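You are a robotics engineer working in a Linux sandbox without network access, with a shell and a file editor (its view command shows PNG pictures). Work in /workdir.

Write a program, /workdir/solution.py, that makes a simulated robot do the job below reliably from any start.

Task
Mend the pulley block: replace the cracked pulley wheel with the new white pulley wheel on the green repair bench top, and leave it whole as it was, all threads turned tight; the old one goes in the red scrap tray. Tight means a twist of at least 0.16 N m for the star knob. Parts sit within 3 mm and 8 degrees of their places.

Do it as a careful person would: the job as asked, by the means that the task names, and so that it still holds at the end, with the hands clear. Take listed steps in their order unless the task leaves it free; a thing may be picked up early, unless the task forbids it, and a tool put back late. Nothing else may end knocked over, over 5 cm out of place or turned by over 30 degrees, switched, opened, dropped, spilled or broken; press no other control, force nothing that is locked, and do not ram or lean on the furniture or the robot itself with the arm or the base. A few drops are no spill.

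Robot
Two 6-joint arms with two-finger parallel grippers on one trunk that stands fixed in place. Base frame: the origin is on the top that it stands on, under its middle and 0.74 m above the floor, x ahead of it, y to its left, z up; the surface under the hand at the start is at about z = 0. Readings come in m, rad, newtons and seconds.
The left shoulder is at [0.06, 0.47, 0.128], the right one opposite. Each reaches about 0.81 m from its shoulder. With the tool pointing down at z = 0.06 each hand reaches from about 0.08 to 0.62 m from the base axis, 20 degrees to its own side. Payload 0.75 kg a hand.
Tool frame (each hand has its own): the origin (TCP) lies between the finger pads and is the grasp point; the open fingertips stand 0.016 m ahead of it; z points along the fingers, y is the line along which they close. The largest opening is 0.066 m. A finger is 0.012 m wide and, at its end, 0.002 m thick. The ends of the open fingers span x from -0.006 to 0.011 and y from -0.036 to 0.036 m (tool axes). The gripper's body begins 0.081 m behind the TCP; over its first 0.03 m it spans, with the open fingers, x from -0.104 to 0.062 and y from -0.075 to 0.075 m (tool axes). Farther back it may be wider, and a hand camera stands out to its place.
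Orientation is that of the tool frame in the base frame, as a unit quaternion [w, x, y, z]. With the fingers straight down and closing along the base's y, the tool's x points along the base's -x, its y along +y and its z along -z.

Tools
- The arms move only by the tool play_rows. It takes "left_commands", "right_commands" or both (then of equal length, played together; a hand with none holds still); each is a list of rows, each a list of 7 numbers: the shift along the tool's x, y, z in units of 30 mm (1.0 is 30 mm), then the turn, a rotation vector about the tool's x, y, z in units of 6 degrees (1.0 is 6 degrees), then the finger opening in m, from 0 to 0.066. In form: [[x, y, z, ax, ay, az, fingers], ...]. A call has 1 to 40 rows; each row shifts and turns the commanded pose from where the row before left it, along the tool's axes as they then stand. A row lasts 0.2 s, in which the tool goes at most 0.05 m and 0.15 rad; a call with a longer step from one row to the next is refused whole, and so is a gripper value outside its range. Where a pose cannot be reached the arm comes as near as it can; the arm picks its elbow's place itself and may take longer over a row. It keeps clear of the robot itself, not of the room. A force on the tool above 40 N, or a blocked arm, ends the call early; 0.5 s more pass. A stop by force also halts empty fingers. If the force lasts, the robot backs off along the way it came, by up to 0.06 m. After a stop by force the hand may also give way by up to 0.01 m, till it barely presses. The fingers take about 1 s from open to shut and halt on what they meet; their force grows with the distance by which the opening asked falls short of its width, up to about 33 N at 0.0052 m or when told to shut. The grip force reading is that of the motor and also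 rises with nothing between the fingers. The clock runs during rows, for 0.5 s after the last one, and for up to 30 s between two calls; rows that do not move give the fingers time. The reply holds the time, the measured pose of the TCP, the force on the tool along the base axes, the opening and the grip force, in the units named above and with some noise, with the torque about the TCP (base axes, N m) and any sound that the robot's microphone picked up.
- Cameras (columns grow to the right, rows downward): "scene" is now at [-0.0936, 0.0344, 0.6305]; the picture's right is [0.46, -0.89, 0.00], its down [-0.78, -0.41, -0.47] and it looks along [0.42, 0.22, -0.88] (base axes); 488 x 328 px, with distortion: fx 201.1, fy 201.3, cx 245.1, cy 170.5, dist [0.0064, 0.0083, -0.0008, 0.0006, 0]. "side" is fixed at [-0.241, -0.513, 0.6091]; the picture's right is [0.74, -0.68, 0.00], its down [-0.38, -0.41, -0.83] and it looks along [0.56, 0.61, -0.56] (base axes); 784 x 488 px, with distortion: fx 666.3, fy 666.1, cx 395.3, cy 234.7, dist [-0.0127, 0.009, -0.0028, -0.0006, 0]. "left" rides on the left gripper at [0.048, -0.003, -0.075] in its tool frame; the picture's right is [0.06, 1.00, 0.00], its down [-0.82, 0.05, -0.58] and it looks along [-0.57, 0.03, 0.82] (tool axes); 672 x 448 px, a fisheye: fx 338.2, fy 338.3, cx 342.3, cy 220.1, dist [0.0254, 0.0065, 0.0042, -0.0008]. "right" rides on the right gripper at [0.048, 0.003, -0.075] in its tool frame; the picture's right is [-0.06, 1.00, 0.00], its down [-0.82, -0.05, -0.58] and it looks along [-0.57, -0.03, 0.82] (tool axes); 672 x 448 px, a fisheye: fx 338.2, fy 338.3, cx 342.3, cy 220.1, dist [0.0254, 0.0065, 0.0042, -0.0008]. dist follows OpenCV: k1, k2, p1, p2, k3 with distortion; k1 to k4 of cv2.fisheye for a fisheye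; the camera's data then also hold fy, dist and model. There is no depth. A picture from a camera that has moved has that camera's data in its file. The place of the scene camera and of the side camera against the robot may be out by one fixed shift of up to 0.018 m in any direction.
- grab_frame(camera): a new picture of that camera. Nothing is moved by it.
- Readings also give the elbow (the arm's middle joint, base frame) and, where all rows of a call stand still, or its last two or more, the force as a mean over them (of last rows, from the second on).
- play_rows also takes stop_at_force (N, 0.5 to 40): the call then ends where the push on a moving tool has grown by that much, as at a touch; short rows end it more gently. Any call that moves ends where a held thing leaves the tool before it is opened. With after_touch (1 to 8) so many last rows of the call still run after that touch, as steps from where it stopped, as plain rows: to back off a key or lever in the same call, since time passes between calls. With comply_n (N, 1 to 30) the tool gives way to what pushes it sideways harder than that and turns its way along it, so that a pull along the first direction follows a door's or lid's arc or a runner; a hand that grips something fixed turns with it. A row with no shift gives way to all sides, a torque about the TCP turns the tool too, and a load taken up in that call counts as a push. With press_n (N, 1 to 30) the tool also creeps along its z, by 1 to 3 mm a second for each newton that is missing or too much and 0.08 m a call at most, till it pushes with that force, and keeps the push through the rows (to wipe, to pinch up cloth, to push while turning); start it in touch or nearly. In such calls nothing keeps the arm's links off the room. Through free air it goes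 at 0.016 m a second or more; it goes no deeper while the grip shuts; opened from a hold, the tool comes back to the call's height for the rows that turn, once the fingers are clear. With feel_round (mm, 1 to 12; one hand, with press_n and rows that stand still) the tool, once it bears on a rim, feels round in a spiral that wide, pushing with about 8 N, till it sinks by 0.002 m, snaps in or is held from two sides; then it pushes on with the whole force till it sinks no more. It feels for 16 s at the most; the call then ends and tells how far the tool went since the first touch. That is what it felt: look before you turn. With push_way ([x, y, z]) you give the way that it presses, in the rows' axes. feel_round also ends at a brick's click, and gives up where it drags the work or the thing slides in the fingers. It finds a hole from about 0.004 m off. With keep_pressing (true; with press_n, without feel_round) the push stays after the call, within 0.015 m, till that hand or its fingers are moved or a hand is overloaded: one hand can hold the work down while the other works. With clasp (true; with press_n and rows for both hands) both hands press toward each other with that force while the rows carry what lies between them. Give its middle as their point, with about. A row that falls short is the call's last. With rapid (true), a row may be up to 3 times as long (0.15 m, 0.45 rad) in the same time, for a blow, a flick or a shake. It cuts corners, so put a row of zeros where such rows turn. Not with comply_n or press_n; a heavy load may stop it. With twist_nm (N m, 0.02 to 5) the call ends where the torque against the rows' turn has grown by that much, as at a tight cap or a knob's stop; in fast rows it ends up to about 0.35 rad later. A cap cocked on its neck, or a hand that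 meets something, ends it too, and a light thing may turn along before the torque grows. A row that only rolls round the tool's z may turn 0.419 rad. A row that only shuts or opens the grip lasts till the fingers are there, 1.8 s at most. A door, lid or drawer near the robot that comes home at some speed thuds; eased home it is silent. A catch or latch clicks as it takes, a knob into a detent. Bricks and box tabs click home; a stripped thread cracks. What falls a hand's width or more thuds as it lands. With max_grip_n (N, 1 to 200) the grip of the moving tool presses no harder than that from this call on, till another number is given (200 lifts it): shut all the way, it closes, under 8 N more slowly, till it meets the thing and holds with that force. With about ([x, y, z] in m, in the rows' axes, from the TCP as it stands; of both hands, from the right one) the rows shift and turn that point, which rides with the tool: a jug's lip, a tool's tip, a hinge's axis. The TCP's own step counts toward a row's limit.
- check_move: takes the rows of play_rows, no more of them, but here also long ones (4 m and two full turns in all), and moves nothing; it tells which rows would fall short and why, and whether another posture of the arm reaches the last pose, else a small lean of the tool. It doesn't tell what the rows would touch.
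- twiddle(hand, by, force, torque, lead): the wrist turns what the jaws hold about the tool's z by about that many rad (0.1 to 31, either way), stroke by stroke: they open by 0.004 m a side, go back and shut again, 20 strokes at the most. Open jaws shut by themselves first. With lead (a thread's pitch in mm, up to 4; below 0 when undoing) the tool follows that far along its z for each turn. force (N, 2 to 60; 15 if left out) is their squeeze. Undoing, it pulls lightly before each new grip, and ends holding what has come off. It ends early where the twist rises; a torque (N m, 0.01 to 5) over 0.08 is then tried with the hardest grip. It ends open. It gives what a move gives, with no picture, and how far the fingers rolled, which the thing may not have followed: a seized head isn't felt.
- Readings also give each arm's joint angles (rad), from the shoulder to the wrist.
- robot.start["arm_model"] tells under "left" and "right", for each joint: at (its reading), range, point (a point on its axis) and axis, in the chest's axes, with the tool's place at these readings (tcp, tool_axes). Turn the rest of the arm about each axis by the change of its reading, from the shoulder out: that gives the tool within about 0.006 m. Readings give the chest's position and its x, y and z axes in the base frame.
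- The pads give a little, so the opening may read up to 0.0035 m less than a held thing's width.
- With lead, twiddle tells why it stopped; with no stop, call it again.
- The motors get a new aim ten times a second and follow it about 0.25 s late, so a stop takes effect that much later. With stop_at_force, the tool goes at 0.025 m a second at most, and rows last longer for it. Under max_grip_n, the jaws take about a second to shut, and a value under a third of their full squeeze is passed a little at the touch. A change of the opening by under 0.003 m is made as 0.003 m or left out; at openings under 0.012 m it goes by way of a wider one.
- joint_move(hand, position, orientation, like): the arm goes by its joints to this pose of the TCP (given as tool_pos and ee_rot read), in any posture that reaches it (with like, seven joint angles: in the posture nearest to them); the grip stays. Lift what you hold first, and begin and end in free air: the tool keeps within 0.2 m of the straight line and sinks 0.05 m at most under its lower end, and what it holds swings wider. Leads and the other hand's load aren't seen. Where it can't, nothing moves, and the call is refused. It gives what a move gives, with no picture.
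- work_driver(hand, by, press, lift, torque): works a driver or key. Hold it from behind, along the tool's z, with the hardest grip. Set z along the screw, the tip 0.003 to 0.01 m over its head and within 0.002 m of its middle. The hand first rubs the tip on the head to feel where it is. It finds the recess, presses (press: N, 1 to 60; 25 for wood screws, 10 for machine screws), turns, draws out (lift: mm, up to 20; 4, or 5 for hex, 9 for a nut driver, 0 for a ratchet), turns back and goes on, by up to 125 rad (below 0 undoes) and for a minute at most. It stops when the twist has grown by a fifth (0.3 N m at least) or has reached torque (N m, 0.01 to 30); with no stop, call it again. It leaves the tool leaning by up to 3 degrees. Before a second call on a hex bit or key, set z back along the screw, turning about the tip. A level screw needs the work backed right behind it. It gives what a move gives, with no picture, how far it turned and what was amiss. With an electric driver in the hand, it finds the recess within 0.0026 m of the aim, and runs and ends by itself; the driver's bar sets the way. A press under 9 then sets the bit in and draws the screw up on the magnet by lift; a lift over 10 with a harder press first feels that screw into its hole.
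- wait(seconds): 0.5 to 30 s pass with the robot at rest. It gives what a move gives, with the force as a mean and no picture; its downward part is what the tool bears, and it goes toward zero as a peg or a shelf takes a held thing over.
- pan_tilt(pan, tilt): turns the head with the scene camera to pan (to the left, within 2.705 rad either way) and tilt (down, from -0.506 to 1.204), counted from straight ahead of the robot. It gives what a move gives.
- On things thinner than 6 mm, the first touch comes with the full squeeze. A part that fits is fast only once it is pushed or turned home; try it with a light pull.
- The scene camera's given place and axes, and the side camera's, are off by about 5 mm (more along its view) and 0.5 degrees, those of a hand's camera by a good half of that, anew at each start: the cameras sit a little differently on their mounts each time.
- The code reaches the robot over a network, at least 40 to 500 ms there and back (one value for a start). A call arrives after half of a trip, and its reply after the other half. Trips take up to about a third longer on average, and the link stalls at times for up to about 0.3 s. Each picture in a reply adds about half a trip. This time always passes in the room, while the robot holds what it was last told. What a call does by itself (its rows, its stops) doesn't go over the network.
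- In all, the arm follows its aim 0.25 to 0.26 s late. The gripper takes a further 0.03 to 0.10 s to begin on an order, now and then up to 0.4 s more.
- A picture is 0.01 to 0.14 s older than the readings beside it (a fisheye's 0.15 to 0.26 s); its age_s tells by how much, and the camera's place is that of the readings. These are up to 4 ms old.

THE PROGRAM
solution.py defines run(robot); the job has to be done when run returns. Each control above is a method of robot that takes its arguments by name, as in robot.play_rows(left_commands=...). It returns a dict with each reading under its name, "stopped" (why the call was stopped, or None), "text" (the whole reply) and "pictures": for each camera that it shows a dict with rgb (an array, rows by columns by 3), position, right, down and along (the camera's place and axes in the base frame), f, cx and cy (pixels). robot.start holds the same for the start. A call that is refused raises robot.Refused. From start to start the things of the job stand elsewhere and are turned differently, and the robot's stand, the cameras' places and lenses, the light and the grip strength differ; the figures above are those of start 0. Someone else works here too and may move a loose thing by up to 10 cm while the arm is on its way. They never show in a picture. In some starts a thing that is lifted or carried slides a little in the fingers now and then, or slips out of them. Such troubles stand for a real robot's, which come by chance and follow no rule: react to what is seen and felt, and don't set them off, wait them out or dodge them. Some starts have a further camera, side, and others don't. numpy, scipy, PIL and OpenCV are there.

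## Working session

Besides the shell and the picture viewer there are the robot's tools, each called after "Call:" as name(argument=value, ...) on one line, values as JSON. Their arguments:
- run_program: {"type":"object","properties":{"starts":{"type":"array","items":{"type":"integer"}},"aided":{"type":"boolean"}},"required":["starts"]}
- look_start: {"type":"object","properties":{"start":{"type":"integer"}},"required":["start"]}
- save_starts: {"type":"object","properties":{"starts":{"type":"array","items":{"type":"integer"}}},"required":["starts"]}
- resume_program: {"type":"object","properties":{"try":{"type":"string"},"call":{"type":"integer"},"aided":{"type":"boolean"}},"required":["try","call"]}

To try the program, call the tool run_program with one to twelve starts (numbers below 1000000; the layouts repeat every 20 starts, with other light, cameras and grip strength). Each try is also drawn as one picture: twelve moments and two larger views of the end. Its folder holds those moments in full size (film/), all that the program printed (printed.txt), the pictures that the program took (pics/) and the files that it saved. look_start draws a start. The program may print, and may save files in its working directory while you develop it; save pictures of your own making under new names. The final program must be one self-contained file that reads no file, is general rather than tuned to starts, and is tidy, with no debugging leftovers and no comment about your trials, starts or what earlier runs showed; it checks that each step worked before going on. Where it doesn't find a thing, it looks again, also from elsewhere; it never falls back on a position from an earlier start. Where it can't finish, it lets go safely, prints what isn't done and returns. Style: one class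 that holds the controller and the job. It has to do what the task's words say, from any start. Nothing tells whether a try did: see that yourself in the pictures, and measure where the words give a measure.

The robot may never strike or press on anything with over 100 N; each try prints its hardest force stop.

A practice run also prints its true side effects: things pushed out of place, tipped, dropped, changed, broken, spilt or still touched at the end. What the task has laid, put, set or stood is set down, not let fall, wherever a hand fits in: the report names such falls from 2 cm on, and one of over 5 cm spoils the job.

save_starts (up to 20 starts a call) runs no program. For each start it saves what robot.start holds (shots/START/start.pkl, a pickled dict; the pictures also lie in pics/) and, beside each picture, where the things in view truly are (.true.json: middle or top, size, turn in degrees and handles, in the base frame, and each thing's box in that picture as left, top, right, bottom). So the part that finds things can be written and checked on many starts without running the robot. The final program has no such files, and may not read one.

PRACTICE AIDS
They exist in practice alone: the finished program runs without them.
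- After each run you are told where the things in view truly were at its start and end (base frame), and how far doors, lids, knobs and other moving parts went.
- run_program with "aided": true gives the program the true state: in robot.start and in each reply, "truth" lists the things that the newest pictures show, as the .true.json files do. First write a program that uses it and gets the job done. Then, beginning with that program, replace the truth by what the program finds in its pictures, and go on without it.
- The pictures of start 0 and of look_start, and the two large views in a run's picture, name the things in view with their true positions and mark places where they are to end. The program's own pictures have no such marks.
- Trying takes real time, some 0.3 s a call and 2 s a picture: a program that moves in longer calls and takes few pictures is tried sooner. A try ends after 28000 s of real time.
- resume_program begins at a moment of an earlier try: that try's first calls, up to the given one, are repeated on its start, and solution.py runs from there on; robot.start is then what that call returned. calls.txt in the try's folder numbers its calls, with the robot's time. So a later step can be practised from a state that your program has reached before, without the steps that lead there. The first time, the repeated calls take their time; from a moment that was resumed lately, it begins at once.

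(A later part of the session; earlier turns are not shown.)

Call:
run_program(starts=[170,171,172,173,174,175,176,177,178,179], aided=false)

```text
start 170: the program ran to its end; ended at 906 s after 396 calls; force stops 0; side effects: none; picture: runs/039_start170/film.png
truly, at the start (base frame, m): white pulley wheel middle [0.25, 0.1, 0.037], turned -90.0 degrees; white pulley wheel middle [0.363, 0.075, 0.009], turned 56.0 degrees; cover plate middle [0.25, 0.057, 0.058], turned -90.0 degrees; thick washer middle [0.25, 0.1, 0.066], turned -90.0 degrees; thick washer middle [0.25, 0.014, 0.066], turned -90.0 degrees; star knob middle [0.25, 0.1, 0.084], turned -90.0 degrees; star knob middle [0.25, 0.014, 0.084], turned -90.0 degrees; cracked pulley wheel middle [0.25, 0.015, 0.037], turned -90.0 degrees; red scrap tray top [0.185, -0.157, 0.004], turned -114.0 degrees; red scrap tray middle [0.185, -0.157, 0.016], turned -114.0 degrees; tap body middle [0.318, -0.312, 0.032], turned -90.0 degrees; valve stem middle [0.23, -0.288, 0.041], turned -90.0 degrees; axle plate middle [0.25, 0.057, 0.047], turned -90.0 degrees; pulley leaflet middle [0.529, 0.137, 0.133], turned -87.0 degrees; valve stem middle [0.23, -0.333, 0.041], turned -90.0 degrees; black gasket middle [0.23, -0.374, 0.039], turned -90.0 degrees
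truly, at the end (base frame, m): white pulley wheel middle [0.25, 0.101, 0.037], turned -90.0 degrees; white pulley wheel middle [0.249, 0.015, 0.037], turned 71.0 degrees; cover plate middle [0.25, 0.058, 0.058], turned -90.0 degrees; thick washer middle [0.251, 0.101, 0.066], turned -105.0 degrees; thick washer middle [0.25, 0.015, 0.066], turned -89.0 degrees; star knob middle [0.25, 0.101, 0.084], turned 86.0 degrees; star knob middle [0.25, 0.015, 0.084], turned 141.0 degrees; cracked pulley wheel middle [0.184, -0.158, 0.013], turned -105.0 degrees; red scrap tray top [0.185, -0.157, 0.004], turned -114.0 degrees; black gasket middle [0.23, -0.374, 0.039], turned -90.0 degrees; black gasket middle [0.23, -0.416, 0.039], turned -90.0 degrees; tap body middle [0.318, -0.392, 0.032], turned -90.0 degrees; valve stem middle [0.23, -0.333, 0.041], turned -90.0 degrees; tap body middle [0.318, -0.312, 0.032], turned -90.0 degrees; valve stem middle [0.23, -0.288, 0.041], turned -90.0 degrees; red scrap tray middle [0.185, -0.157, 0.016], turned -114.0 degrees
truly, parts that move: yellow welcome box lid flap turns from 90 (shut) to 0 (open) degrees: 0 at the start, 0 to 0 on the way, 0 at the end

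start 171: the program ran to its end; ended at 952 s after 403 calls; force stops 0; side effects: none; picture: runs/039_start171/film.png
truly, at the start (base frame, m): white pulley wheel middle [0.25, 0.15, 0.037], turned -90.0 degrees; white pulley wheel middle [0.132, 0.271, 0.009], turned 166.0 degrees; cover plate middle [0.25, 0.107, 0.058], turned -90.0 degrees; thick washer middle [0.25, 0.15, 0.066], turned -90.0 degrees; thick washer middle [0.25, 0.064, 0.066], turned -90.0 degrees; star knob middle [0.25, 0.15, 0.084], turned -90.0 degrees; star knob middle [0.25, 0.064, 0.084], turned -90.0 degrees; cracked pulley wheel middle [0.25, 0.065, 0.037], turned -90.0 degrees; red scrap tray top [0.303, -0.102, 0.004], turned -100.0 degrees; red scrap tray middle [0.303, -0.102, 0.016], turned -100.0 degrees; axle plate middle [0.25, 0.107, 0.047], turned -90.0 degrees; valve stem middle [0.23, -0.238, 0.041], turned -90.0 degrees; tap body middle [0.318, -0.262, 0.032], turned -90.0 degrees; pulley leaflet middle [0.553, 0.007, 0.133], turned -104.0 degrees; valve stem middle [0.23, -0.283, 0.041], turned -90.0 degrees; black gasket middle [0.23, -0.324, 0.039], turned -90.0 degrees
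truly, at the end (base frame, m): white pulley wheel middle [0.25, 0.151, 0.037], turned -90.0 degrees; white pulley wheel middle [0.25, 0.065, 0.037], turned 151.0 degrees; cover plate middle [0.25, 0.107, 0.058], turned -90.0 degrees; thick washer middle [0.251, 0.151, 0.066], turned -136.0 degrees; thick washer middle [0.25, 0.065, 0.066], turned -180.0 degrees; star knob middle [0.25, 0.151, 0.084], turned 157.0 degrees; star knob middle [0.25, 0.065, 0.084], turned 152.0 degrees; cracked pulley wheel middle [0.302, -0.104, 0.013], turned -30.0 degrees; red scrap tray top [0.303, -0.102, 0.004], turned -100.0 degrees; black gasket middle [0.23, -0.366, 0.039], turned -90.0 degrees; black gasket middle [0.23, -0.324, 0.039], turned -90.0 degrees; tap body middle [0.318, -0.342, 0.032], turned -90.0 degrees; valve stem middle [0.23, -0.283, 0.041], turned -90.0 degrees; tap body middle [0.318, -0.262, 0.032], turned -90.0 degrees; valve stem middle [0.23, -0.238, 0.041], turned -90.0 degrees; axle plate middle [0.25, 0.108, 0.047], turned -90.0 degrees
Trying again, because a knob sits askew in the fingers.

start 172: the program ran to its end; ended at 828 s after 374 calls; force stops 0; side effects: none; picture: runs/039_start172/film.png
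truly, at the start (base frame, m): white pulley wheel middle [0.25, 0.1, 0.037], turned -90.0 degrees; white pulley wheel middle [0.244, 0.275, 0.009], turned -13.0 degrees; cover plate middle [0.25, 0.057, 0.058], turned -90.0 degrees; thick washer middle [0.25, 0.1, 0.066], turned -90.0 degrees; thick washer middle [0.25, 0.014, 0.066], turned -90.0 degrees; star knob middle [0.25, 0.1, 0.084], turned -90.0 degrees; star knob middle [0.25, 0.014, 0.084], turned -90.0 degrees; cracked pulley wheel middle [0.25, 0.015, 0.037], turned -90.0 degrees; red scrap tray top [0.182, -0.147, 0.004], turned -70.0 degrees; axle plate middle [0.25, 0.057, 0.047], turned -90.0 degrees; red scrap tray middle [0.182, -0.147, 0.016], turned -70.0 degrees; tap body middle [0.318, -0.312, 0.032], turned -90.0 degrees; valve stem middle [0.23, -0.288, 0.041], turned -90.0 degrees; valve stem middle [0.23, -0.333, 0.041], turned -90.0 degrees; pulley leaflet middle [0.595, -0.051, 0.133], turned -92.0 degrees; black gasket middle [0.23, -0.374, 0.039], turned -90.0 degrees
truly, at the end (base frame, m): white pulley wheel middle [0.25, 0.101, 0.037], turned -90.0 degrees; white pulley wheel middle [0.25, 0.014, 0.037], turned -59.0 degrees; cover plate middle [0.251, 0.057, 0.058], turned -90.0 degrees; thick washer middle [0.251, 0.1, 0.066], turned -90.0 degrees; thick washer middle [0.25, 0.015, 0.066], turned -120.0 degrees; star knob middle [0.25, 0.101, 0.084], turned 97.0 degrees; star knob middle [0.25, 0.015, 0.084], turned 146.0 degrees; cracked pulley wheel middle [0.182, -0.146, 0.013], turned -120.0 degrees; red scrap tray top [0.182, -0.147, 0.004], turned -70.0 degrees; black gasket middle [0.23, -0.374, 0.039], turned -90.0 degrees; black gasket middle [0.23, -0.416, 0.039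], turned -90.0 degrees; tap body middle [0.318, -0.392, 0.032], turned -90.0 degrees; valve stem middle [0.23, -0.333, 0.041], turned -90.0 degrees; tap body middle [0.318, -0.312, 0.032], turned -90.0 degrees; valve stem middle [0.23, -0.288, 0.041], turned -90.0 degrees; red scrap tray middle [0.182, -0.147, 0.016], turned -70.0 degrees
truly, parts that move: yellow welcome box lid flap turns from 90 (shut) to 0 (open) degrees: 0 at the start, 0 to 0 on the way, 0 at the end

start 173: the program ran to its end; ended at 604 s after 250 calls; force stops 0; side effects: none; picture: runs/039_start173/film.png
truly, at the start (base frame, m): white pulley wheel middle [0.25, 0.0, 0.037], turned -90.0 degrees; white pulley wheel middle [0.125, 0.037, 0.009], turned 129.0 degrees; cover plate middle [0.25, -0.043, 0.058], turned -90.0 degrees; thick washer middle [0.25, 0.0, 0.066], turned -90.0 degrees; thick washer middle [0.25, -0.086, 0.066], turned -90.0 degrees; star knob middle [0.25, 0.0, 0.084], turned -90.0 degrees; star knob middle [0.25, -0.086, 0.084], turned -90.0 degrees; cracked pulley wheel middle [0.25, -0.085, 0.037], turned -90.0 degrees; red scrap tray top [0.286, -0.265, 0.004], turned -80.0 degrees; axle plate middle [0.25, -0.043, 0.047], turned -90.0 degrees; tap body middle [0.318, -0.412, 0.032], turned -90.0 degrees; red scrap tray middle [0.286, -0.265, 0.016], turned -80.0 degrees; valve stem middle [0.23, -0.388, 0.041], turned -90.0 degrees; valve stem middle [0.23, -0.433, 0.041], turned -90.0 degrees; tap body middle [0.318, -0.492, 0.032], turned -90.0 degrees; black gasket middle [0.23, -0.474, 0.039], turned -90.0 degrees
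truly, at the end (base frame, m): brass spacer middle [0.25, 0.0, 0.05], turned -90.0 degrees; white pulley wheel middle [0.25, 0.0, 0.037], turned -90.0 degrees; brass spacer middle [0.249, -0.086, 0.024], turned -90.0 degrees; brass spacer middle [0.171, -0.287, 0.004], turned 179.0 degrees; white pulley wheel middle [0.125, 0.037, 0.009], turned 129.0 degrees; cover plate middle [0.363, 0.019, 0.004], turned -88.0 degrees; thick washer middle [0.074, -0.191, 0.004], turned -90.0 degrees; thick washer middle [0.146, -0.228, 0.004], turned -91.0 degrees; star knob middle [0.015, -0.143, 0.014], turned -60.0 degrees; star knob middle [0.157, -0.155, 0.014], turned -15.0 degrees; cracked pulley wheel middle [0.332, -0.155, 0.013], turned -168.0 degrees; red scrap tray top [0.366, -0.163, 0.004], turned -45.0 degrees; valve stem middle [0.23, -0.388, 0.041], turned -90.0 degrees; tap body middle [0.318, -0.412, 0.032], turned -90.0 degrees; valve stem middle [0.23, -0.433, 0.041], turned -90.0 degrees; black gasket middle [0.23, -0.474, 0.039], turned -90.0 degrees
truly, parts that move: yellow welcome box lid flap turns from 90 (shut) to 0 (open) degrees: 0 at the start, 0 to 0 on the way, 0 at the end; yellow welcome box right lid wing turns from 90 (shut) to 0 (open) degrees: 0 at the start, 0 to 0 on the way, 0 at the end
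Trying again, because the cracked wheel slipped out of the fingers.
Trying again, because the fingers did not close on the cracked wheel.
Trying again, because the fingers did not close on the cracked wheel.
Trying again, because the fingers did not close on the cracked wheel.
Trying again, because the fingers did not close on the cracked wheel.
Trying again, because the fingers did not close on the cracked wheel.
Stopped, because that went wrong six times. Not done: scrap the cracked wheel, fit the new wheel, fit the spacer, fit the cover, fit the washer, fit the washer, fit the knob, fit the knob.

start 174: the program ran to its end; ended at 850 s after 370 calls; force stops 0; side effects: none; picture: runs/039_start174/film.png
truly, at the start (base frame, m): white pulley wheel middle [0.25, 0.101, 0.037], turned -90.0 degrees; white pulley wheel middle [0.184, 0.261, 0.009], turned -53.0 degrees; cover plate middle [0.25, 0.058, 0.058], turned -90.0 degrees; thick washer middle [0.25, 0.101, 0.066], turned -90.0 degrees; thick washer middle [0.25, 0.015, 0.066], turned -90.0 degrees; star knob middle [0.25, 0.101, 0.084], turned -90.0 degrees; star knob middle [0.25, 0.015, 0.084], turned -90.0 degrees; cracked pulley wheel middle [0.25, 0.015, 0.037], turned -90.0 degrees; red scrap tray top [0.254, -0.143, 0.004], turned -99.0 degrees; red scrap tray middle [0.254, -0.143, 0.016], turned -99.0 degrees; pulley leaflet middle [0.493, -0.023, 0.133], turned -99.0 degrees; tap body middle [0.318, -0.312, 0.032], turned -90.0 degrees; valve stem middle [0.23, -0.287, 0.041], turned -90.0 degrees; axle plate middle [0.25, 0.058, 0.047], turned -90.0 degrees; valve stem middle [0.23, -0.332, 0.041], turned -90.0 degrees; black gasket middle [0.23, -0.374, 0.039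], turned -90.0 degrees
truly, at the end (base frame, m): white pulley wheel middle [0.25, 0.101, 0.037], turned -90.0 degrees; white pulley wheel middle [0.25, 0.015, 0.037], turned -84.0 degrees; cover plate middle [0.25, 0.058, 0.058], turned -90.0 degrees; thick washer middle [0.251, 0.101, 0.066], turned -89.0 degrees; thick washer middle [0.25, 0.015, 0.066], turned -48.0 degrees; star knob middle [0.25, 0.101, 0.084], turned -33.0 degrees; star knob middle [0.25, 0.015, 0.084], turned 143.0 degrees; cracked pulley wheel middle [0.254, -0.141, 0.013], turned -120.0 degrees; red scrap tray top [0.254, -0.143, 0.004], turned -99.0 degrees; black gasket middle [0.23, -0.416, 0.039], turned -90.0 degrees; black gasket middle [0.23, -0.374, 0.039], turned -90.0 degrees; tap body middle [0.318, -0.392, 0.032], turned -90.0 degrees; valve stem middle [0.23, -0.332, 0.041], turned -90.0 degrees; tap body middle [0.318, -0.312, 0.032], turned -90.0 degrees; valve stem middle [0.23, -0.287, 0.041], turned -90.0 degrees; red scrap tray middle [0.254, -0.143, 0.016], turned -99.0 degrees

start 175: the program ran to its end; ended at 604 s after 316 calls; force stops 0; side effects: none; picture: runs/039_start175/film.png
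truly, at the start (base frame, m): white pulley wheel middle [0.25, 0.001, 0.037], turned -90.0 degrees; white pulley wheel middle [0.115, 0.176, 0.009], turned 48.0 degrees; cover plate middle [0.25, -0.042, 0.058], turned -90.0 degrees; thick washer middle [0.25, 0.001, 0.066], turned -90.0 degrees; thick washer middle [0.25, -0.085, 0.066], turned -90.0 degrees; star knob middle [0.25, 0.001, 0.084], turned -90.0 degrees; star knob middle [0.25, -0.085, 0.084], turned -90.0 degrees; cracked pulley wheel middle [0.25, -0.085, 0.037], turned -90.0 degrees; red scrap tray top [0.256, -0.242, 0.004], turned -92.0 degrees; pulley leaflet middle [0.466, 0.001, 0.133], turned -93.0 degrees; axle plate middle [0.25, -0.042, 0.047], turned -90.0 degrees; red scrap tray middle [0.256, -0.242, 0.016], turned -92.0 degrees; valve stem middle [0.23, -0.387, 0.041], turned -90.0 degrees; tap body middle [0.318, -0.412, 0.032], turned -90.0 degrees; valve stem middle [0.23, -0.432, 0.041], turned -90.0 degrees; black gasket middle [0.23, -0.474, 0.039], turned -90.0 degrees
truly, at the end (base frame, m): brass spacer middle [0.249, 0.0, 0.05], turned -90.0 degrees; white pulley wheel middle [0.249, 0.0, 0.037], turned -90.0 degrees; brass spacer middle [0.25, -0.086, 0.024], turned -90.0 degrees; brass spacer middle [0.16, -0.213, 0.004], turned -180.0 degrees; white pulley wheel middle [0.184, 0.131, 0.009], turned -41.0 degrees; cover plate middle [0.112, -0.202, 0.004], turned -90.0 degrees; thick washer middle [0.049, -0.189, 0.004], turned -90.0 degrees; thick washer middle [0.184, -0.118, 0.004], turned 180.0 degrees; star knob middle [0.173, 0.036, 0.014], turned -120.0 degrees; star knob middle [0.027, -0.131, 0.014], turned -60.0 degrees; cracked pulley wheel middle [0.257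, -0.241, 0.013], turned -135.0 degrees; red scrap tray top [0.256, -0.242, 0.004], turned -92.0 degrees; valve stem middle [0.23, -0.387, 0.041], turned -90.0 degrees; tap body middle [0.318, -0.412, 0.032], turned -90.0 degrees; valve stem middle [0.23, -0.432, 0.041], turned -90.0 degrees; black gasket middle [0.23, -0.474, 0.039], turned -90.0 degrees
truly, parts that move: yellow welcome box lid flap turns from 90 (shut) to 0 (open) degrees: 0 at the start, 0 to 0 on the way, 0 at the end; yellow welcome box right lid wing turns from 90 (shut) to 0 (open) degrees: 0 at the start, 0 to 0 on the way, 0 at the end; yellow welcome box lid turns from 90 (shut) to 0 (open) degrees: 0 at the start, 0 to 0 on the way, 0 at the end
Trying again, because the new wheel did not come all the way down.
Trying again, because the new wheel did not come all the way down.
Trying again, because the new wheel did not come all the way down.
Trying again, because the new wheel did not come all the way down.
Trying again, because the new wheel did not come all the way down.
Trying again, because the new wheel did not come all the way down.
Stopped, because that went wrong six times. Not done: fit the new wheel, fit the spacer, fit the cover, fit the washer, fit the washer, fit the knob, fit the knob.

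start 176: the program ran to its end; ended at 966 s after 457 calls; force stops 0; side effects: none; picture: runs/039_start176/film.png
truly, at the start (base frame, m): white pulley wheel middle [0.25, 0.101, 0.037], turned -90.0 degrees; white pulley wheel middle [0.168, 0.225, 0.009], turned -134.0 degrees; cover plate middle [0.25, 0.058, 0.058], turned -90.0 degrees; thick washer middle [0.25, 0.101, 0.066], turned -90.0 degrees; thick washer middle [0.25, 0.015, 0.066], turned -90.0 degrees; star knob middle [0.25, 0.101, 0.084], turned -90.0 degrees; star knob middle [0.25, 0.015, 0.084], turned -90.0 degrees; cracked pulley wheel middle [0.25, 0.015, 0.037], turned -90.0 degrees; red scrap tray top [0.212, -0.183, 0.004], turned -81.0 degrees; pulley leaflet middle [0.482, 0.024, 0.133], turned -83.0 degrees; red scrap tray middle [0.212, -0.183, 0.016], turned -81.0 degrees; axle plate middle [0.25, 0.058, 0.047], turned -90.0 degrees; tap body middle [0.318, -0.312, 0.032], turned -90.0 degrees; valve stem middle [0.23, -0.287, 0.041], turned -90.0 degrees; valve stem middle [0.23, -0.332, 0.041], turned -90.0 degrees; black gasket middle [0.23, -0.374, 0.039], turned -90.0 degrees
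truly, at the end (base frame, m): white pulley wheel middle [0.25, 0.101, 0.037], turned -90.0 degrees; white pulley wheel middle [0.249, 0.015, 0.037], turned -165.0 degrees; cover plate middle [0.25, 0.057, 0.058], turned -90.0 degrees; thick washer middle [0.251, 0.101, 0.066], turned -158.0 degrees; thick washer middle [0.25, 0.015, 0.066], turned -60.0 degrees; star knob middle [0.25, 0.101, 0.084], turned 157.0 degrees; star knob middle [0.25, 0.015, 0.084], turned -88.0 degrees; cracked pulley wheel middle [0.212, -0.181, 0.013], turned -120.0 degrees; red scrap tray top [0.212, -0.183, 0.004], turned -81.0 degrees; black gasket middle [0.23, -0.374, 0.039], turned -90.0 degrees; black gasket middle [0.23, -0.416, 0.039], turned -90.0 degrees; tap body middle [0.318, -0.392, 0.032], turned -90.0 degrees; valve stem middle [0.23, -0.332, 0.041], turned -90.0 degrees; tap body middle [0.318, -0.312, 0.032], turned -90.0 degrees; valve stem middle [0.23, -0.287, 0.041], turned -90.0 degrees; red scrap tray middle [0.212, -0.183, 0.016], turned -81.0 degrees
truly, parts that move: yellow welcome box lid flap turns from 90 (shut) to 0 (open) degrees: 0 at the start, 0 to 0 on the way, 0 at the end
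Trying again, because the washer slipped out of the fingers.
Trying again, because a knob sits askew in the fingers.
Trying again, because a knob sits askew in the fingers.

start 177: the program ran to its end; ended at 960 s after 431 calls; force stops 0; side effects: none; picture: runs/039_start177/film.png
truly, at the start (base frame, m): white pulley wheel middle [0.25, 0.1, 0.037], turned -90.0 degrees; white pulley wheel middle [0.251, 0.299, 0.009], turned -77.0 degrees; cover plate middle [0.25, 0.057, 0.058], turned -90.0 degrees; thick washer middle [0.25, 0.1, 0.066], turned -90.0 degrees; thick washer middle [0.25, 0.014, 0.066], turned -90.0 degrees; star knob middle [0.25, 0.1, 0.084], turned -90.0 degrees; star knob middle [0.25, 0.014, 0.084], turned -90.0 degrees; cracked pulley wheel middle [0.25, 0.015, 0.037], turned -90.0 degrees; red scrap tray top [0.303, -0.159, 0.004], turned -113.0 degrees; red scrap tray middle [0.303, -0.159, 0.016], turned -113.0 degrees; axle plate middle [0.25, 0.057, 0.047], turned -90.0 degrees; pulley leaflet middle [0.546, -0.081, 0.133], turned -91.0 degrees; tap body middle [0.318, -0.312, 0.032], turned -90.0 degrees; valve stem middle [0.23, -0.288, 0.041], turned -90.0 degrees; valve stem middle [0.23, -0.333, 0.041], turned -90.0 degrees; black gasket middle [0.23, -0.374, 0.039], turned -90.0 degrees
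truly, at the end (base frame, m): white pulley wheel middle [0.25, 0.101, 0.037], turned -90.0 degrees; white pulley wheel middle [0.249, 0.015, 0.037], turned -123.0 degrees; cover plate middle [0.25, 0.058, 0.058], turned -90.0 degrees; thick washer middle [0.25, 0.101, 0.066], turned -74.0 degrees; thick washer middle [0.25, 0.015, 0.066], turned -76.0 degrees; star knob middle [0.25, 0.101, 0.084], turned 146.0 degrees; star knob middle [0.25, 0.015, 0.084], turned -93.0 degrees; cracked pulley wheel middle [0.304, -0.159, 0.013], turned -120.0 degrees; red scrap tray top [0.303, -0.159, 0.004], turned -113.0 degrees; black gasket middle [0.23, -0.374, 0.039], turned -90.0 degrees; black gasket middle [0.23, -0.416, 0.039], turned -90.0 degrees; tap body middle [0.318, -0.392, 0.032], turned -90.0 degrees; valve stem middle [0.23, -0.333, 0.041], turned -90.0 degrees; tap body middle [0.318, -0.312, 0.032], turned -90.0 degrees; valve stem middle [0.23, -0.288, 0.041], turned -90.0 degrees; red scrap tray middle [0.303, -0.159, 0.016], turned -113.0 degrees
truly, parts that move: yellow welcome box lid flap turns from 90 (shut) to 0 (open) degrees: 0 at the start, 0 to 0 on the way, 0 at the end
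Trying again, because the washer slipped out of the fingers.
Trying again, because the cover slipped out of the fingers.
Trying again, because the washer slipped out of the fingers.

start 178: the program ran to its end; ended at 770 s after 395 calls; force stops 0; side effects: none; picture: runs/039_start178/film.png
truly, at the start (base frame, m): white pulley wheel middle [0.25, 0.101, 0.037], turned -90.0 degrees; white pulley wheel middle [0.151, 0.051, 0.009], turned 104.0 degrees; cover plate middle [0.25, 0.058, 0.058], turned -90.0 degrees; thick washer middle [0.25, 0.101, 0.066], turned -90.0 degrees; thick washer middle [0.25, 0.015, 0.066], turned -90.0 degrees; star knob middle [0.25, 0.101, 0.084], turned -90.0 degrees; star knob middle [0.25, 0.015, 0.084], turned -90.0 degrees; cracked pulley wheel middle [0.25, 0.015, 0.037], turned -90.0 degrees; red scrap tray top [0.163, -0.184, 0.004], turned -76.0 degrees; axle plate middle [0.25, 0.058, 0.047], turned -90.0 degrees; tap body middle [0.318, -0.312, 0.032], turned -90.0 degrees; valve stem middle [0.23, -0.287, 0.041], turned -90.0 degrees; red scrap tray middle [0.163, -0.184, 0.016], turned -76.0 degrees; pulley leaflet middle [0.584, 0.182, 0.133], turned -90.0 degrees; valve stem middle [0.23, -0.332, 0.041], turned -90.0 degrees; black gasket middle [0.23, -0.374, 0.039], turned -90.0 degrees
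truly, at the end (base frame, m): white pulley wheel middle [0.25, 0.101, 0.037], turned -90.0 degrees; white pulley wheel middle [0.249, 0.015, 0.037], turned 103.0 degrees; cover plate middle [0.25, 0.059, 0.058], turned -90.0 degrees; thick washer middle [0.25, 0.101, 0.066], turned -136.0 degrees; thick washer middle [0.25, 0.015, 0.066], turned -121.0 degrees; star knob middle [0.25, 0.101, 0.084], turned 154.0 degrees; star knob middle [0.25, 0.015, 0.084], turned 150.0 degrees; cracked pulley wheel middle [0.163, -0.181, 0.013], turned -120.0 degrees; red scrap tray top [0.163, -0.184, 0.004], turned -76.0 degrees; black gasket middle [0.23, -0.374, 0.039], turned -90.0 degrees; black gasket middle [0.23, -0.416, 0.039], turned -90.0 degrees; tap body middle [0.318, -0.392, 0.032], turned -90.0 degrees; valve stem middle [0.23, -0.332, 0.041], turned -90.0 degrees; tap body middle [0.318, -0.312, 0.032], turned -90.0 degrees; valve stem middle [0.23, -0.287, 0.041], turned -90.0 degrees; red scrap tray middle [0.163, -0.184, 0.016], turned -76.0 degrees

start 179: the program ran to its end; ended at 814 s after 368 calls; force stops 0; side effects: none; picture: runs/039_start179/film.png
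truly, at the start (base frame, m): white pulley wheel middle [0.25, 0.15, 0.037], turned -90.0 degrees; white pulley wheel middle [0.336, 0.299, 0.009], turned -7.0 degrees; cover plate middle [0.25, 0.107, 0.058], turned -90.0 degrees; thick washer middle [0.25, 0.15, 0.066], turned -90.0 degrees; thick washer middle [0.25, 0.064, 0.066], turned -90.0 degrees; star knob middle [0.25, 0.15, 0.084], turned -90.0 degrees; star knob middle [0.25, 0.064, 0.084], turned -90.0 degrees; cracked pulley wheel middle [0.25, 0.065, 0.037], turned -90.0 degrees; red scrap tray top [0.132, -0.128, 0.004], turned -80.0 degrees; pulley leaflet middle [0.554, 0.015, 0.133], turned -84.0 degrees; tap body middle [0.318, -0.262, 0.032], turned -90.0 degrees; valve stem middle [0.23, -0.238, 0.041], turned -90.0 degrees; axle plate middle [0.25, 0.107, 0.047], turned -90.0 degrees; valve stem middle [0.23, -0.283, 0.041], turned -90.0 degrees; red scrap tray middle [0.132, -0.128, 0.016], turned -80.0 degrees; tap body middle [0.318, -0.342, 0.032], turned -90.0 degrees
truly, at the end (base frame, m): white pulley wheel middle [0.251, 0.151, 0.037], turned -90.0 degrees; white pulley wheel middle [0.25, 0.065, 0.037], turned -67.0 degrees; cover plate middle [0.25, 0.108, 0.058], turned -91.0 degrees; thick washer middle [0.251, 0.15, 0.066], turned -1.0 degrees; thick washer middle [0.25, 0.065, 0.066], turned -122.0 degrees; star knob middle [0.25, 0.151, 0.084], turned 151.0 degrees; star knob middle [0.25, 0.065, 0.084], turned 148.0 degrees; cracked pulley wheel middle [0.131, -0.13, 0.013], turned -15.0 degrees; red scrap tray top [0.132, -0.128, 0.004], turned -80.0 degrees; black gasket middle [0.23, -0.366, 0.039], turned -90.0 degrees; tap body middle [0.318, -0.342, 0.032],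 turned -90.0 degrees; black gasket middle [0.23, -0.324, 0.039], turned -90.0 degrees; valve stem middle [0.23, -0.283, 0.041], turned -90.0 degrees; tap body middle [0.318, -0.262, 0.032], turned -90.0 degrees; valve stem middle [0.23, -0.238, 0.041], turned -90.0 degrees; axle plate middle [0.25, 0.108, 0.047], turned -90.0 degrees
```

```bash
cd /workdir; ls runs/037_start130 | grep -v "look\|state"; grep -i -n "torque\|tight\|stroke" runs/037_start130/log.txt | tail -30 | cut -c1-220
```

```text
calls.txt
film
film.png
joints.pkl
log.txt
pics
printed.txt
solution.py
texts.txt
254:  543 stroke 5.25 True turns 4.16 off [ 0.88 -0.13 -0.31] w 0.0348 Fz 0.1 Tz 0.04
255:  545 stroke 5.23 True turns 4.99 off [0.3  0.11 0.08] w 0.0348 Fz -0.4 Tz 0.05
256:  547 stroke 5.25 True turns 5.82 off [ 0.28 -0.36 -0.38] w 0.0348 Fz -0.3 Tz 0.04
257:  549 stroke 0.05 True turns 5.83 off [-0.48 -0.78  1.09] w 0.0348 Fz 1.7 Tz 0.02
258:  550 stroke 0.20 True turns 5.86 off [-0.61 -0.87  1.16] w 0.0348 Fz 0.7 Tz 0.04
259:  551 stroke 0.20 True turns 5.89 off [-0.67 -0.85  1.13] w 0.0348 Fz 2.6 Tz 0.11
260:  552 stroke 0.07 True turns 5.90 off [-0.69 -0.93  1.19] w 0.0348 Fz 0.3 Tz 0.03
261:  553 stroke 0.20 True turns 5.93 off [-0.71 -0.87  1.07] w 0.0348 Fz -0.4 Tz 0.07
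262:  554 stroke 0.20 True turns 5.97 off [-0.75 -0.88  1.07] w 0.0348 Fz 1.0 Tz 0.05
263:  555 stroke 0.20 True turns 6.00 off [-0.78 -0.79  0.9 ] w 0.0348 Fz 0.4 Tz 0.21
264:  556 stroke 0.04 True turns 6.00 off [-0.93 -0.49  0.97] w 0.0348 Fz 0.8 Tz 0.19
265:  557 stroke 0.05 True turns 6.01 off [-0.9  -0.63  0.89] w 0.0348 Fz 1.8 Tz 0.25
266:  558 stroke 0.04 True turns 6.02 off [-0.88 -0.63  0.89] w 0.0348 Fz 1.7 Tz 0.28
267:  559 stroke 0.04 True turns 6.02 off [-0.9  -0.68  0.92] w 0.0348 Fz 0.3 Tz 0.33
286:  597 stroke 5.23 True turns 0.83 off [   4.55 -112.29   78.97] w 0.0346 Fz 7.8 Tz 0.06
290:  601 stroke 5.23 True turns 1.66 off [ 0.59 -0.49 -1.21] w 0.0348 Fz 0.2 Tz 0.06
291:  603 stroke 5.24 True turns 2.49 off [-0.    0.24 -0.21] w 0.0348 Fz 0.7 Tz 0.06
292:  605 stroke 5.24 True turns 3.32 off [ 0.47 -0.52 -0.21] w 0.0348 Fz -0.5 Tz 0.07
293:  607 stroke 5.25 True turns 4.16 off [ 0.46 -0.4   0.19] w 0.0348 Fz -1.4 Tz 0.05
294:  609 stroke 5.25 True turns 4.99 off [ 0.26 -0.43 -0.36] w 0.0348 Fz 0.5 Tz 0.07
295:  611 stroke 5.26 True turns 5.82 off [ 0.28 -0.16  0.2 ] w 0.0348 Fz 0.3 Tz 0.07
296:  613 stroke 0.05 True turns 5.83 off [ 0.26 -1.61  1.06] w 0.0348 Fz 4.1 Tz 0.03
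297:  614 stroke 0.20 True turns 5.86 off [ 0.18 -1.6   1.04] w 0.0348 Fz 1.1 Tz 0.04
298:  615 stroke 0.20 True turns 5.89 off [-0.5  -1.31  1.02] w 0.0348 Fz 2.1 Tz 0.07
299:  616 stroke 0.20 True turns 5.92 off [-0.84 -1.14  1.03] w 0.0348 Fz 0.0 Tz 0.07
300:  617 stroke 0.20 True turns 5.95 off [-0.89 -1.    0.99] w 0.0348 Fz 1.1 Tz 0.21
301:  618 stroke 0.05 True turns 5.96 off [-1.04 -0.88  1.07] w 0.0348 Fz 0.1 Tz 0.22
302:  619 stroke 0.05 True turns 5.97 off [-1.18 -0.84  1.07] w 0.0348 Fz 0.8 Tz 0.26
303:  620 stroke 0.04 True turns 5.97 off [-1.16 -0.86  1.11] w 0.0348 Fz 0.0 Tz 0.29
304:  621 stroke 0.04 True turns 5.98 off [-1.29 -0.78  0.97] w 0.0348 Fz 0.5 Tz 0.31
```

View /workdir/runs/039_start173/film.png

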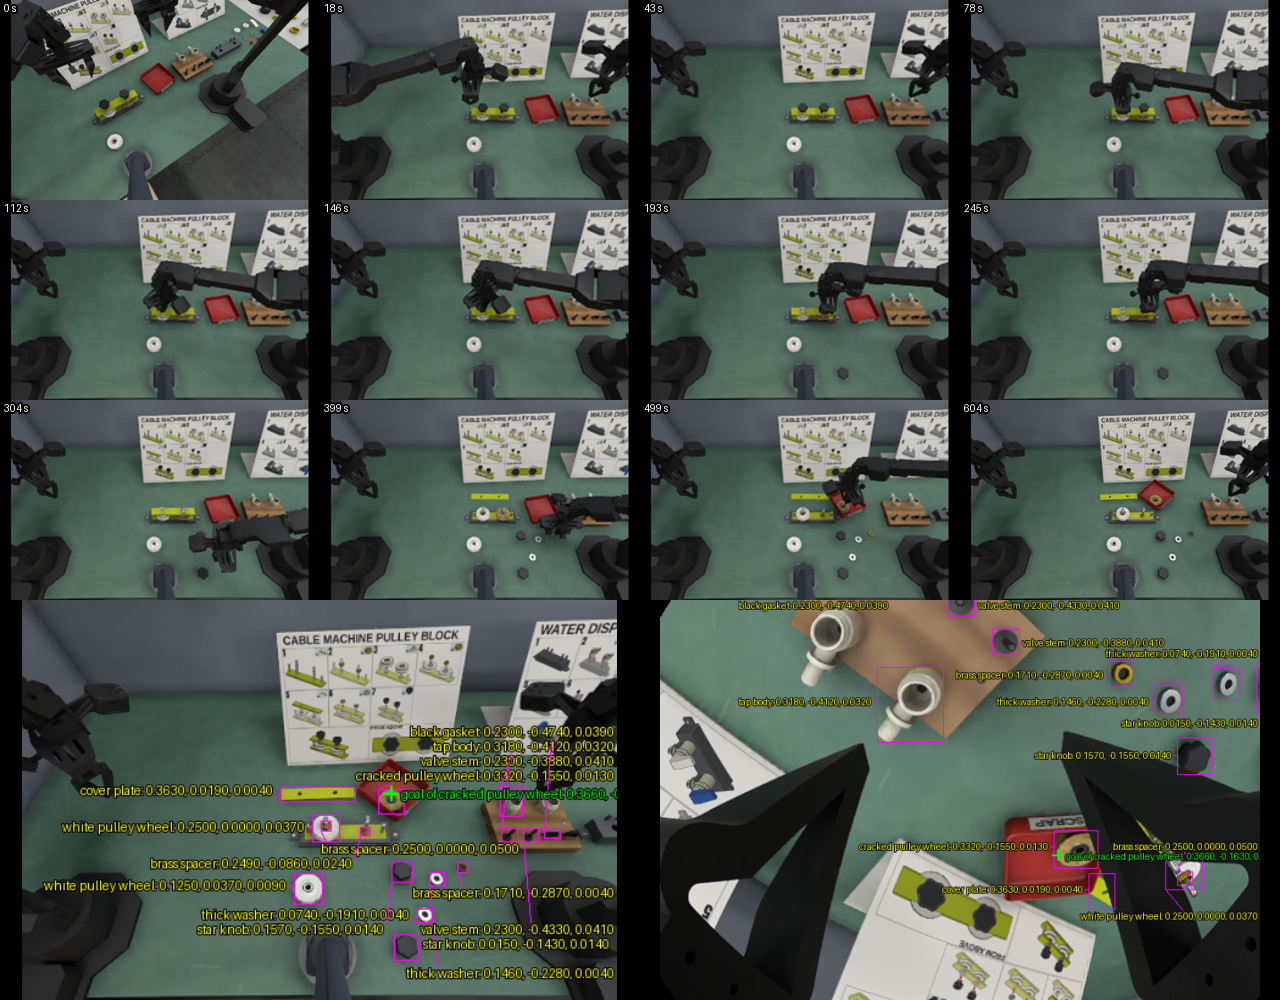

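View /workdir/runs/039_start175/film.png

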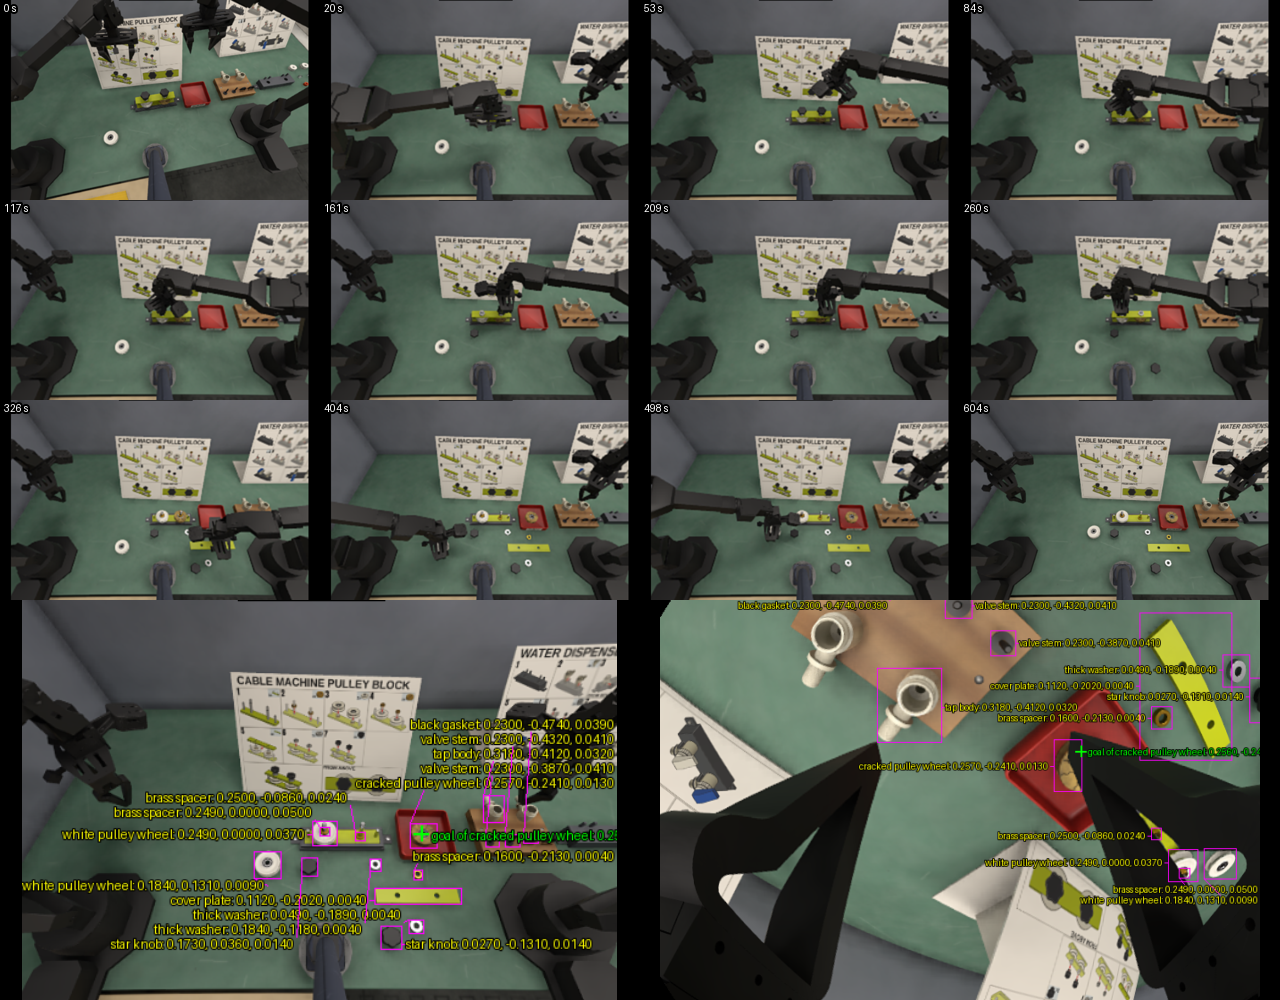

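```bash
cd /workdir; cat dev/exp3.py; echo ------; cat dev/drop.py; echo -----; cat dev/t_at.py; ls runs/039_start173/pics | wc -l; ls runs/039_start173/pics | tail -50 | tr '\n' ' '
```

```text
from dbg import *
import time,job
NAMES=dict(knob='star knob',washer='thick washer',cover='cover plate',wheel='white pulley',cracked='cracked',tray='scrap tray',spacer='spacer')
_bp=job.best_pose;_fr=job.fit_rims
SH=[]
def fr(*a):
    r=_fr(*a);SH.append(round(float(r[1]),2));return r
job.fit_rims=fr
def sh():
    r=SH[:];SH.clear();return r
_lp=job.lying_pose;_lk=job.likely_places;J=[]
def lp(views,kind,place):
    t=time.process_time();T,o=_lp(views,kind,place);j=J[0]
    j.p('LYING',kind,'views',len(views),'overlap %.2f'%o,'middle',apply(T,middle(kind))*1e3,'tilt %.0f'%np.degrees(np.arccos(T[2,2])),'az %.0f'%np.degrees(np.arctan2(T[1,2],T[0,2])),'low %.1f'%(stood_up(T,kind)[2,3]*1e3),'cpu %.1f'%(time.process_time()-t),'TRUTH',j.truths(kind));return T,o
def lk(views,kind,c,half,bare):
    r=_lk(views,kind,c,half,bare)
    if half>0.1: J[0].p('places',len(views),np.round(np.array(r)*1e3).tolist())
    return r
job.lying_pose=lp;job.likely_places=lk
class X(PulleyMender):
    def truths(j,kind):
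        return [(np.round(apply(j.base(j.main),np.array(t['centre']))*1e3).astype(int).tolist(),t['tilt']) for t in j.robot.truth or [] if NAMES[kind] in t['name'] and 'centre' in t]
    def upright_pose(j,*a): sh();r=super().upright_pose(*a);j.p('stands',r is not None,sh());return r
    def has_room(j,p,g):
        r=super().has_room(p,g)
        if not r: j.p('NO ROOM',p.label,p.T[:3,3]*1e3)
        return r
    def stray_grasp(j,a,p):
        r=super().stray_grasp(a,p);j.p('stray room %.1f'%(r[1]*1e3));return r
    def drag_out(j,a,p):
        m=j.move
        def mv(*k,**o): e=m(*k,**o);j.show(a,'drag move');return e
        j.move=mv
        try: super().drag_out(a,p)
        finally: del j.move
        j.p('dragged',p.T[:3,3]*1e3)
    def pick_stray(j,a,p,G):
        try: super().pick_stray(a,p,G)
        finally: j.show(a,'picked stray, lean %.0f'%np.degrees(np.arccos(-j.tool(a)[2,2])))
    def tip_out(j,a):
        super().tip_out(a);j.show(a,'tipped out, lean %.0f'%np.degrees(np.arccos(-j.tool(a)[2,2])))
    def p(j,*a): print(' ',j.robot.n,*a,file=j.robot.log2,flush=True)
    def snap(j,a):
        J[:]=[j]
        raw=j.robot.grab_frame(camera=a.name)['pictures'][a.name];tag=':'.join(f for f in (sys._getframe(k).f_code.co_name for k in (2,3,4,5)))
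        pickle.dump(dict(pic=raw,state={k:v for k,v in state(j).items() if k not in('spots','clutter')},tag=tag,arm=a.name,truth=j.robot.truth),open(f'look{j.robot.n:03d}.pkl','wb'))
        return balanced(raw)
    def persist(j,step,*part):
        super().persist(step,*part);j.done=getattr(j,'done',-1)+1
        pickle.dump(state(j),open(f'state{j.robot.n:03d}.pkl','wb'));j.p('CHECKPOINT',j.done,step.__name__,[p.label for p in part],'clock',j.reply['clock'],'wall',round(time.time()-j.t0))
    def play(j,a,commands,*k,**o):
        q0=a.q;lead=j.leads(a,j.tool(a));c0=j.inverse(a,a.command,a.q)
        try: return super().play(a,commands,*k,**o)
        finally:
            path=[];q=q0
            for C in commands:
                q=j.inverse(a,C,q if q is not None else a.q);path.append(q)
            tag=':'.join(sys._getframe(i).f_code.co_name for i in (1,2,3))
            pickle.dump(dict(n=j.robot.n,arm=a.name,q0=q0,c0=c0,path=path,q=a.q,lead=lead,tag=tag,held=a.held and a.held.kind,F=j.reply[a.name+'_force'],M=j.reply[a.name+'_ft_torque'],tool=j.tool(a),still=k[0] if k else o.get('still',2),w=a.width,t=j.reply['clock']),j.robot.jl);j.robot.jl.flush()
    def show(j,a,tag=''): j.p(tag,'tcp',j.tool(a)[:3,3]*1e3,'w',a.width,'F',j.reply[a.name+'_force'],'q6',round(a.q[5],2))
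    def see_block(j,a,pic):
        b=j.tool(a);ok=super().see_block(a,pic);j.p('block',a.name,ok,gap(j.tool(a),b)*1e3);return ok
    def see_plate(j,a):
        v=super().see_plate(a);j.p('plate',twist(j.parts['plate'].T)[[0,1,5]]*1e3,sh());return v
    def see_held(j,a):
        b=a.held.in_hand;v=super().see_held(a);j.p('held',a.held.label,a.held.in_hand[:3,3]*1e3,'change',twist(inv(b)@a.held.in_hand)*1e3,'foot',j.where(a.held)[:3,3]*1e3,sh());return v
    def locate(j,a,p,*k):
        b=p.T;ok=super().locate(a,p,*k);j.p('locate',p.label,ok,p.T[:3,3]*1e3,'change',gap(p.T,b)[[0,1,2,5]]*1e3,sh());return ok
    def is_bare(j,*a):
        r=super().is_bare(*a)
        if not r: j.p('NOT BARE')
        return r
    def search(j,p):
        J[:]=[j];j.p('SEARCH',p.label)
        try: super().search(p)
        except RuntimeError as e: j.p('SEARCH FAILED',e,j.truths(p.kind));raise
        j.p('FOUND',p.label,'seated' if p.seated else '',p.T[:3,3]*1e3,j.truths(p.kind))
    def overview(j,*a):
        v=super().overview(*a);pickle.dump(dict(view=v,truth=j.robot.truth),open(f'scene{j.robot.n:03d}.pkl','wb')) if j.robot.n>20 else 0;return v
    def lose(j,a): j.p('LOST',a.held.label,j.where(a.held)[:3,3]*1e3,j.reply['stopped']);return super().lose(a)
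    def free_hands(j): j.p('FREE HANDS');super().free_hands()
    def set_down(j,a,T):
        super().set_down(a,T);j.show(a,'set down %.1f'%((j.where(a.held)[2,3]-T[2,3])*1e3))
    def thread_on(j,a,T,n):
        super().thread_on(a,T,n);j.show(a,'threaded %.1f %s'%((AXLE_TOP-j.where(a.held)[2,3])*1e3,n*1e3))
    def fit(j,a): super().fit(a);j.p('seat share',sh())
    def close_on(j,a,p):
        try: super().close_on(a,p)
        finally: j.show(a,'gripped %s %s'%(p.label,None if p.in_hand is None else p.in_hand[:3,3]*1e3))
    def is_fast(j,a):
        z=j.tool(a)[2,3];m=j.move
        def mv(*k,**o): e=m(*k,**o);j.p('pull error',round(e[2]*1e3,1),'F',j.force(a));return e
        j.move=mv
        try: r=super().is_fast(a)
        finally: del j.move
        j.p('fast',r);return r
    def stroke(j,a,p,angle,**o):
        r=super().stroke(a,p,angle,**o);j.p('stroke %.2f'%angle,r,'turns %.2f'%(p.thread/6.283),'off',(j.tool(a)[:3,3]-(p.T@GRIPS['knob'].tool)[:3,3])*1e3,'w',a.width,'Fz',j.force(a),'Tz',j.torque(a));return r
def setup(robot,cls=X):
    robot=Spy(robot);j=cls(robot);j.t0=time.time();return j
def resume(robot,path,cls=X):
    n=int(path[-7:-4]);robot=Spy(robot,n);j=cls.__new__(cls);vars(j).update(pickle.load(open('/workdir/runs/'+path,'rb')));j.robot=robot;j.t0=time.time();return j
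def go_on(j,last=99):
    for _,step,part in j.steps()[j.done:last]: j.persist(step,part)
    j.call_on(None)
------
"""practice only: opens the fingers in mid-carry to exercise the recovery"""
from exp3 import *
class Dropper(Spy):
    plan=None;origin=None
    def play_rows(s,**a):
        key=next(k for k in a if 'commands' in k);rows=a[key];arm=s.j.arms[key[:-9]]
        if s.plan is not None and s.origin is not None and arm.held and s.armed():
            T=arm.command
            for k,r in enumerate(rows):
                T=T@pose(np.array(r[:3])*0.03,np.radians(np.array(r[3:6])*6))
                if norm(T[:3,3]-s.origin)>s.plan:
                    s.j.p('DROP',arm.held.label,round(s.plan*1e3));s.plan=None;w=min(0.066,arm.width+0.009)
                    a[key]=[list(r) for r in rows[:k]]+[[*r[:6],w] for r in (list(rows[k:k+2])+[[0]*7]*3)[:3]]
                    r=dict(Spy.__getattr__(s,'play_rows')(**a));r['stopped']='stopped: the held thing left the tool (test)';r[key[:-9]+'_width']=0.0
                    return r
        return Spy.__getattr__(s,'play_rows')(**a)
    def armed(s):
        names=[sys._getframe(k).f_code.co_name for k in range(2,9)]
        return ('rise' in names or 'travel' in names) and 'rest' not in names
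class D(X):
    def close_on(j,a,p):
        super().close_on(a,p);j.robot.origin=a.command[:3,3].copy()
def dsetup(robot,cls=D):
    robot=Dropper(robot);j=cls(robot);j.t0=time.time();robot.j=j;return j
def dresume(robot,path):
    j=resume(robot,path,D);j.robot=Dropper(robot,j.robot.n);j.robot.j=j;return j
def drops(j,which,seed,low=0.035,high=0.07,last=99):
    rng=np.random.default_rng(seed)
    for i,(_,step,part) in list(enumerate(j.steps()))[j.done:last]:
        j.robot.origin=None;j.robot.plan=rng.uniform(low,high) if i in which else None
        j.persist(step,part)
    j.call_on(None)
def lresume(robot,run,look,st):
    j=dresume(robot,f'{run}/state{st:03d}.pkl');vars(j).update(pickle.load(open(f'/workdir/runs/{run}/look{look:03d}.pkl','rb'))['state']);j.robot.n=look;return j
def guarded(f):
    def run(robot):
        try: f(robot)
        except RuntimeError as e: print('GAVE UP',str(e)[:100])
    return run
def misplace(j,part,rng):
    """practice only: the part is believed to be up to 10 cm from where it is"""
    pts=j.obstacles([part])
    for _ in range(60):
        a=rng.uniform(0,6.28);T=pose(rng.uniform(0.06,0.1)*np.array([np.cos(a),np.sin(a),0]))@part.T@pose(turn=(0,0,rng.uniform(-.4,.4)))
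        old,part.T=part.T,T
        if part_clearance(T,part.kind,pts)>0.01 and any(j.reaches(a,part) for a in j.arms.values()):
            j.p('MISPLACED',part.label,old[:3,3]*1e3,'->',T[:3,3]*1e3);return
        part.T=old
def trial(j,seed,pdrop,pmove,low=0.035,high=0.085,last=99):
    rng=np.random.default_rng(seed);which=rng.random(14)<pdrop;moved=rng.random(14)<pmove;plans=rng.uniform(low,high,14)
    for i,(verb,step,part) in list(enumerate(j.steps()))[j.done:last]:
        j.robot.origin=None;j.robot.plan=plans[i] if which[i] else None
        if verb=='scrap' and pmove: misplace(j,j.parts['tray'],rng)
        if verb=='fit' and moved[i]: misplace(j,part,rng)
        j.persist(step,part)
    j.call_on(None);print('DONE')
-----
"""crops of a run's pictures round a base-frame point: t_at.py RUN x,y,z first last"""
import sys,glob,json,os;sys.path[:0]=['/workdir']
from job import *
from mont import mont
run,P,a,b=sys.argv[1],np.array(eval(sys.argv[2])),int(sys.argv[3]),int(sys.argv[4]);ims=[];labs=[];h=int(sys.argv[5]) if len(sys.argv)>5 else 50
for f in sorted(glob.glob(f'/workdir/runs/{run}/pics/*.json')):
    n=int(os.path.basename(f).split('_')[0])
    if not a<=n<=b: continue
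    pic=json.load(open(f));pic.setdefault('model','pinhole');Q=apply(inv(camera_pose(pic)),P)
    if Q[2]<0.02: continue
    c=project(pic,Q).astype(int);im=cv2.imread(f[:-4]+'png')
    if not(0<c[0]<im.shape[1] and 0<c[1]<im.shape[0]): continue
    im=cv2.copyMakeBorder(im,h,h,h,h,0);ims.append(im[c[1]:c[1]+2*h,c[0]:c[0]+2*h]);labs.append(os.path.basename(f)[:-5])
mont(ims[:18],'/workdir/view/a.png',6,100/h,labels=labs)
102
157_right.json 157_right.png 159_right.json 159_right.png 169_right.json 169_right.png 175_right.json 175_right.png 177_right.json 177_right.png 184_right.json 184_right.png 193_right.json 193_right.png 195_right.json 195_right.png 206_right.json 206_right.png 208_right.json 208_right.png 210_right.json 210_right.png 217_right.json 217_right.png 219_right.json 219_right.png 221_right.json 221_right.png 228_right.json 228_right.png 230_right.json 230_right.png 232_right.json 232_right.png 239_right.json 239_right.png 241_right.json 241_right.png 243_right.json 243_right.png 245_right.json 245_right.png 255_right.json 255_right.png 263_right.json 263_right.png 273_right.json 273_right.png 285_right.json 285_right.png 
```

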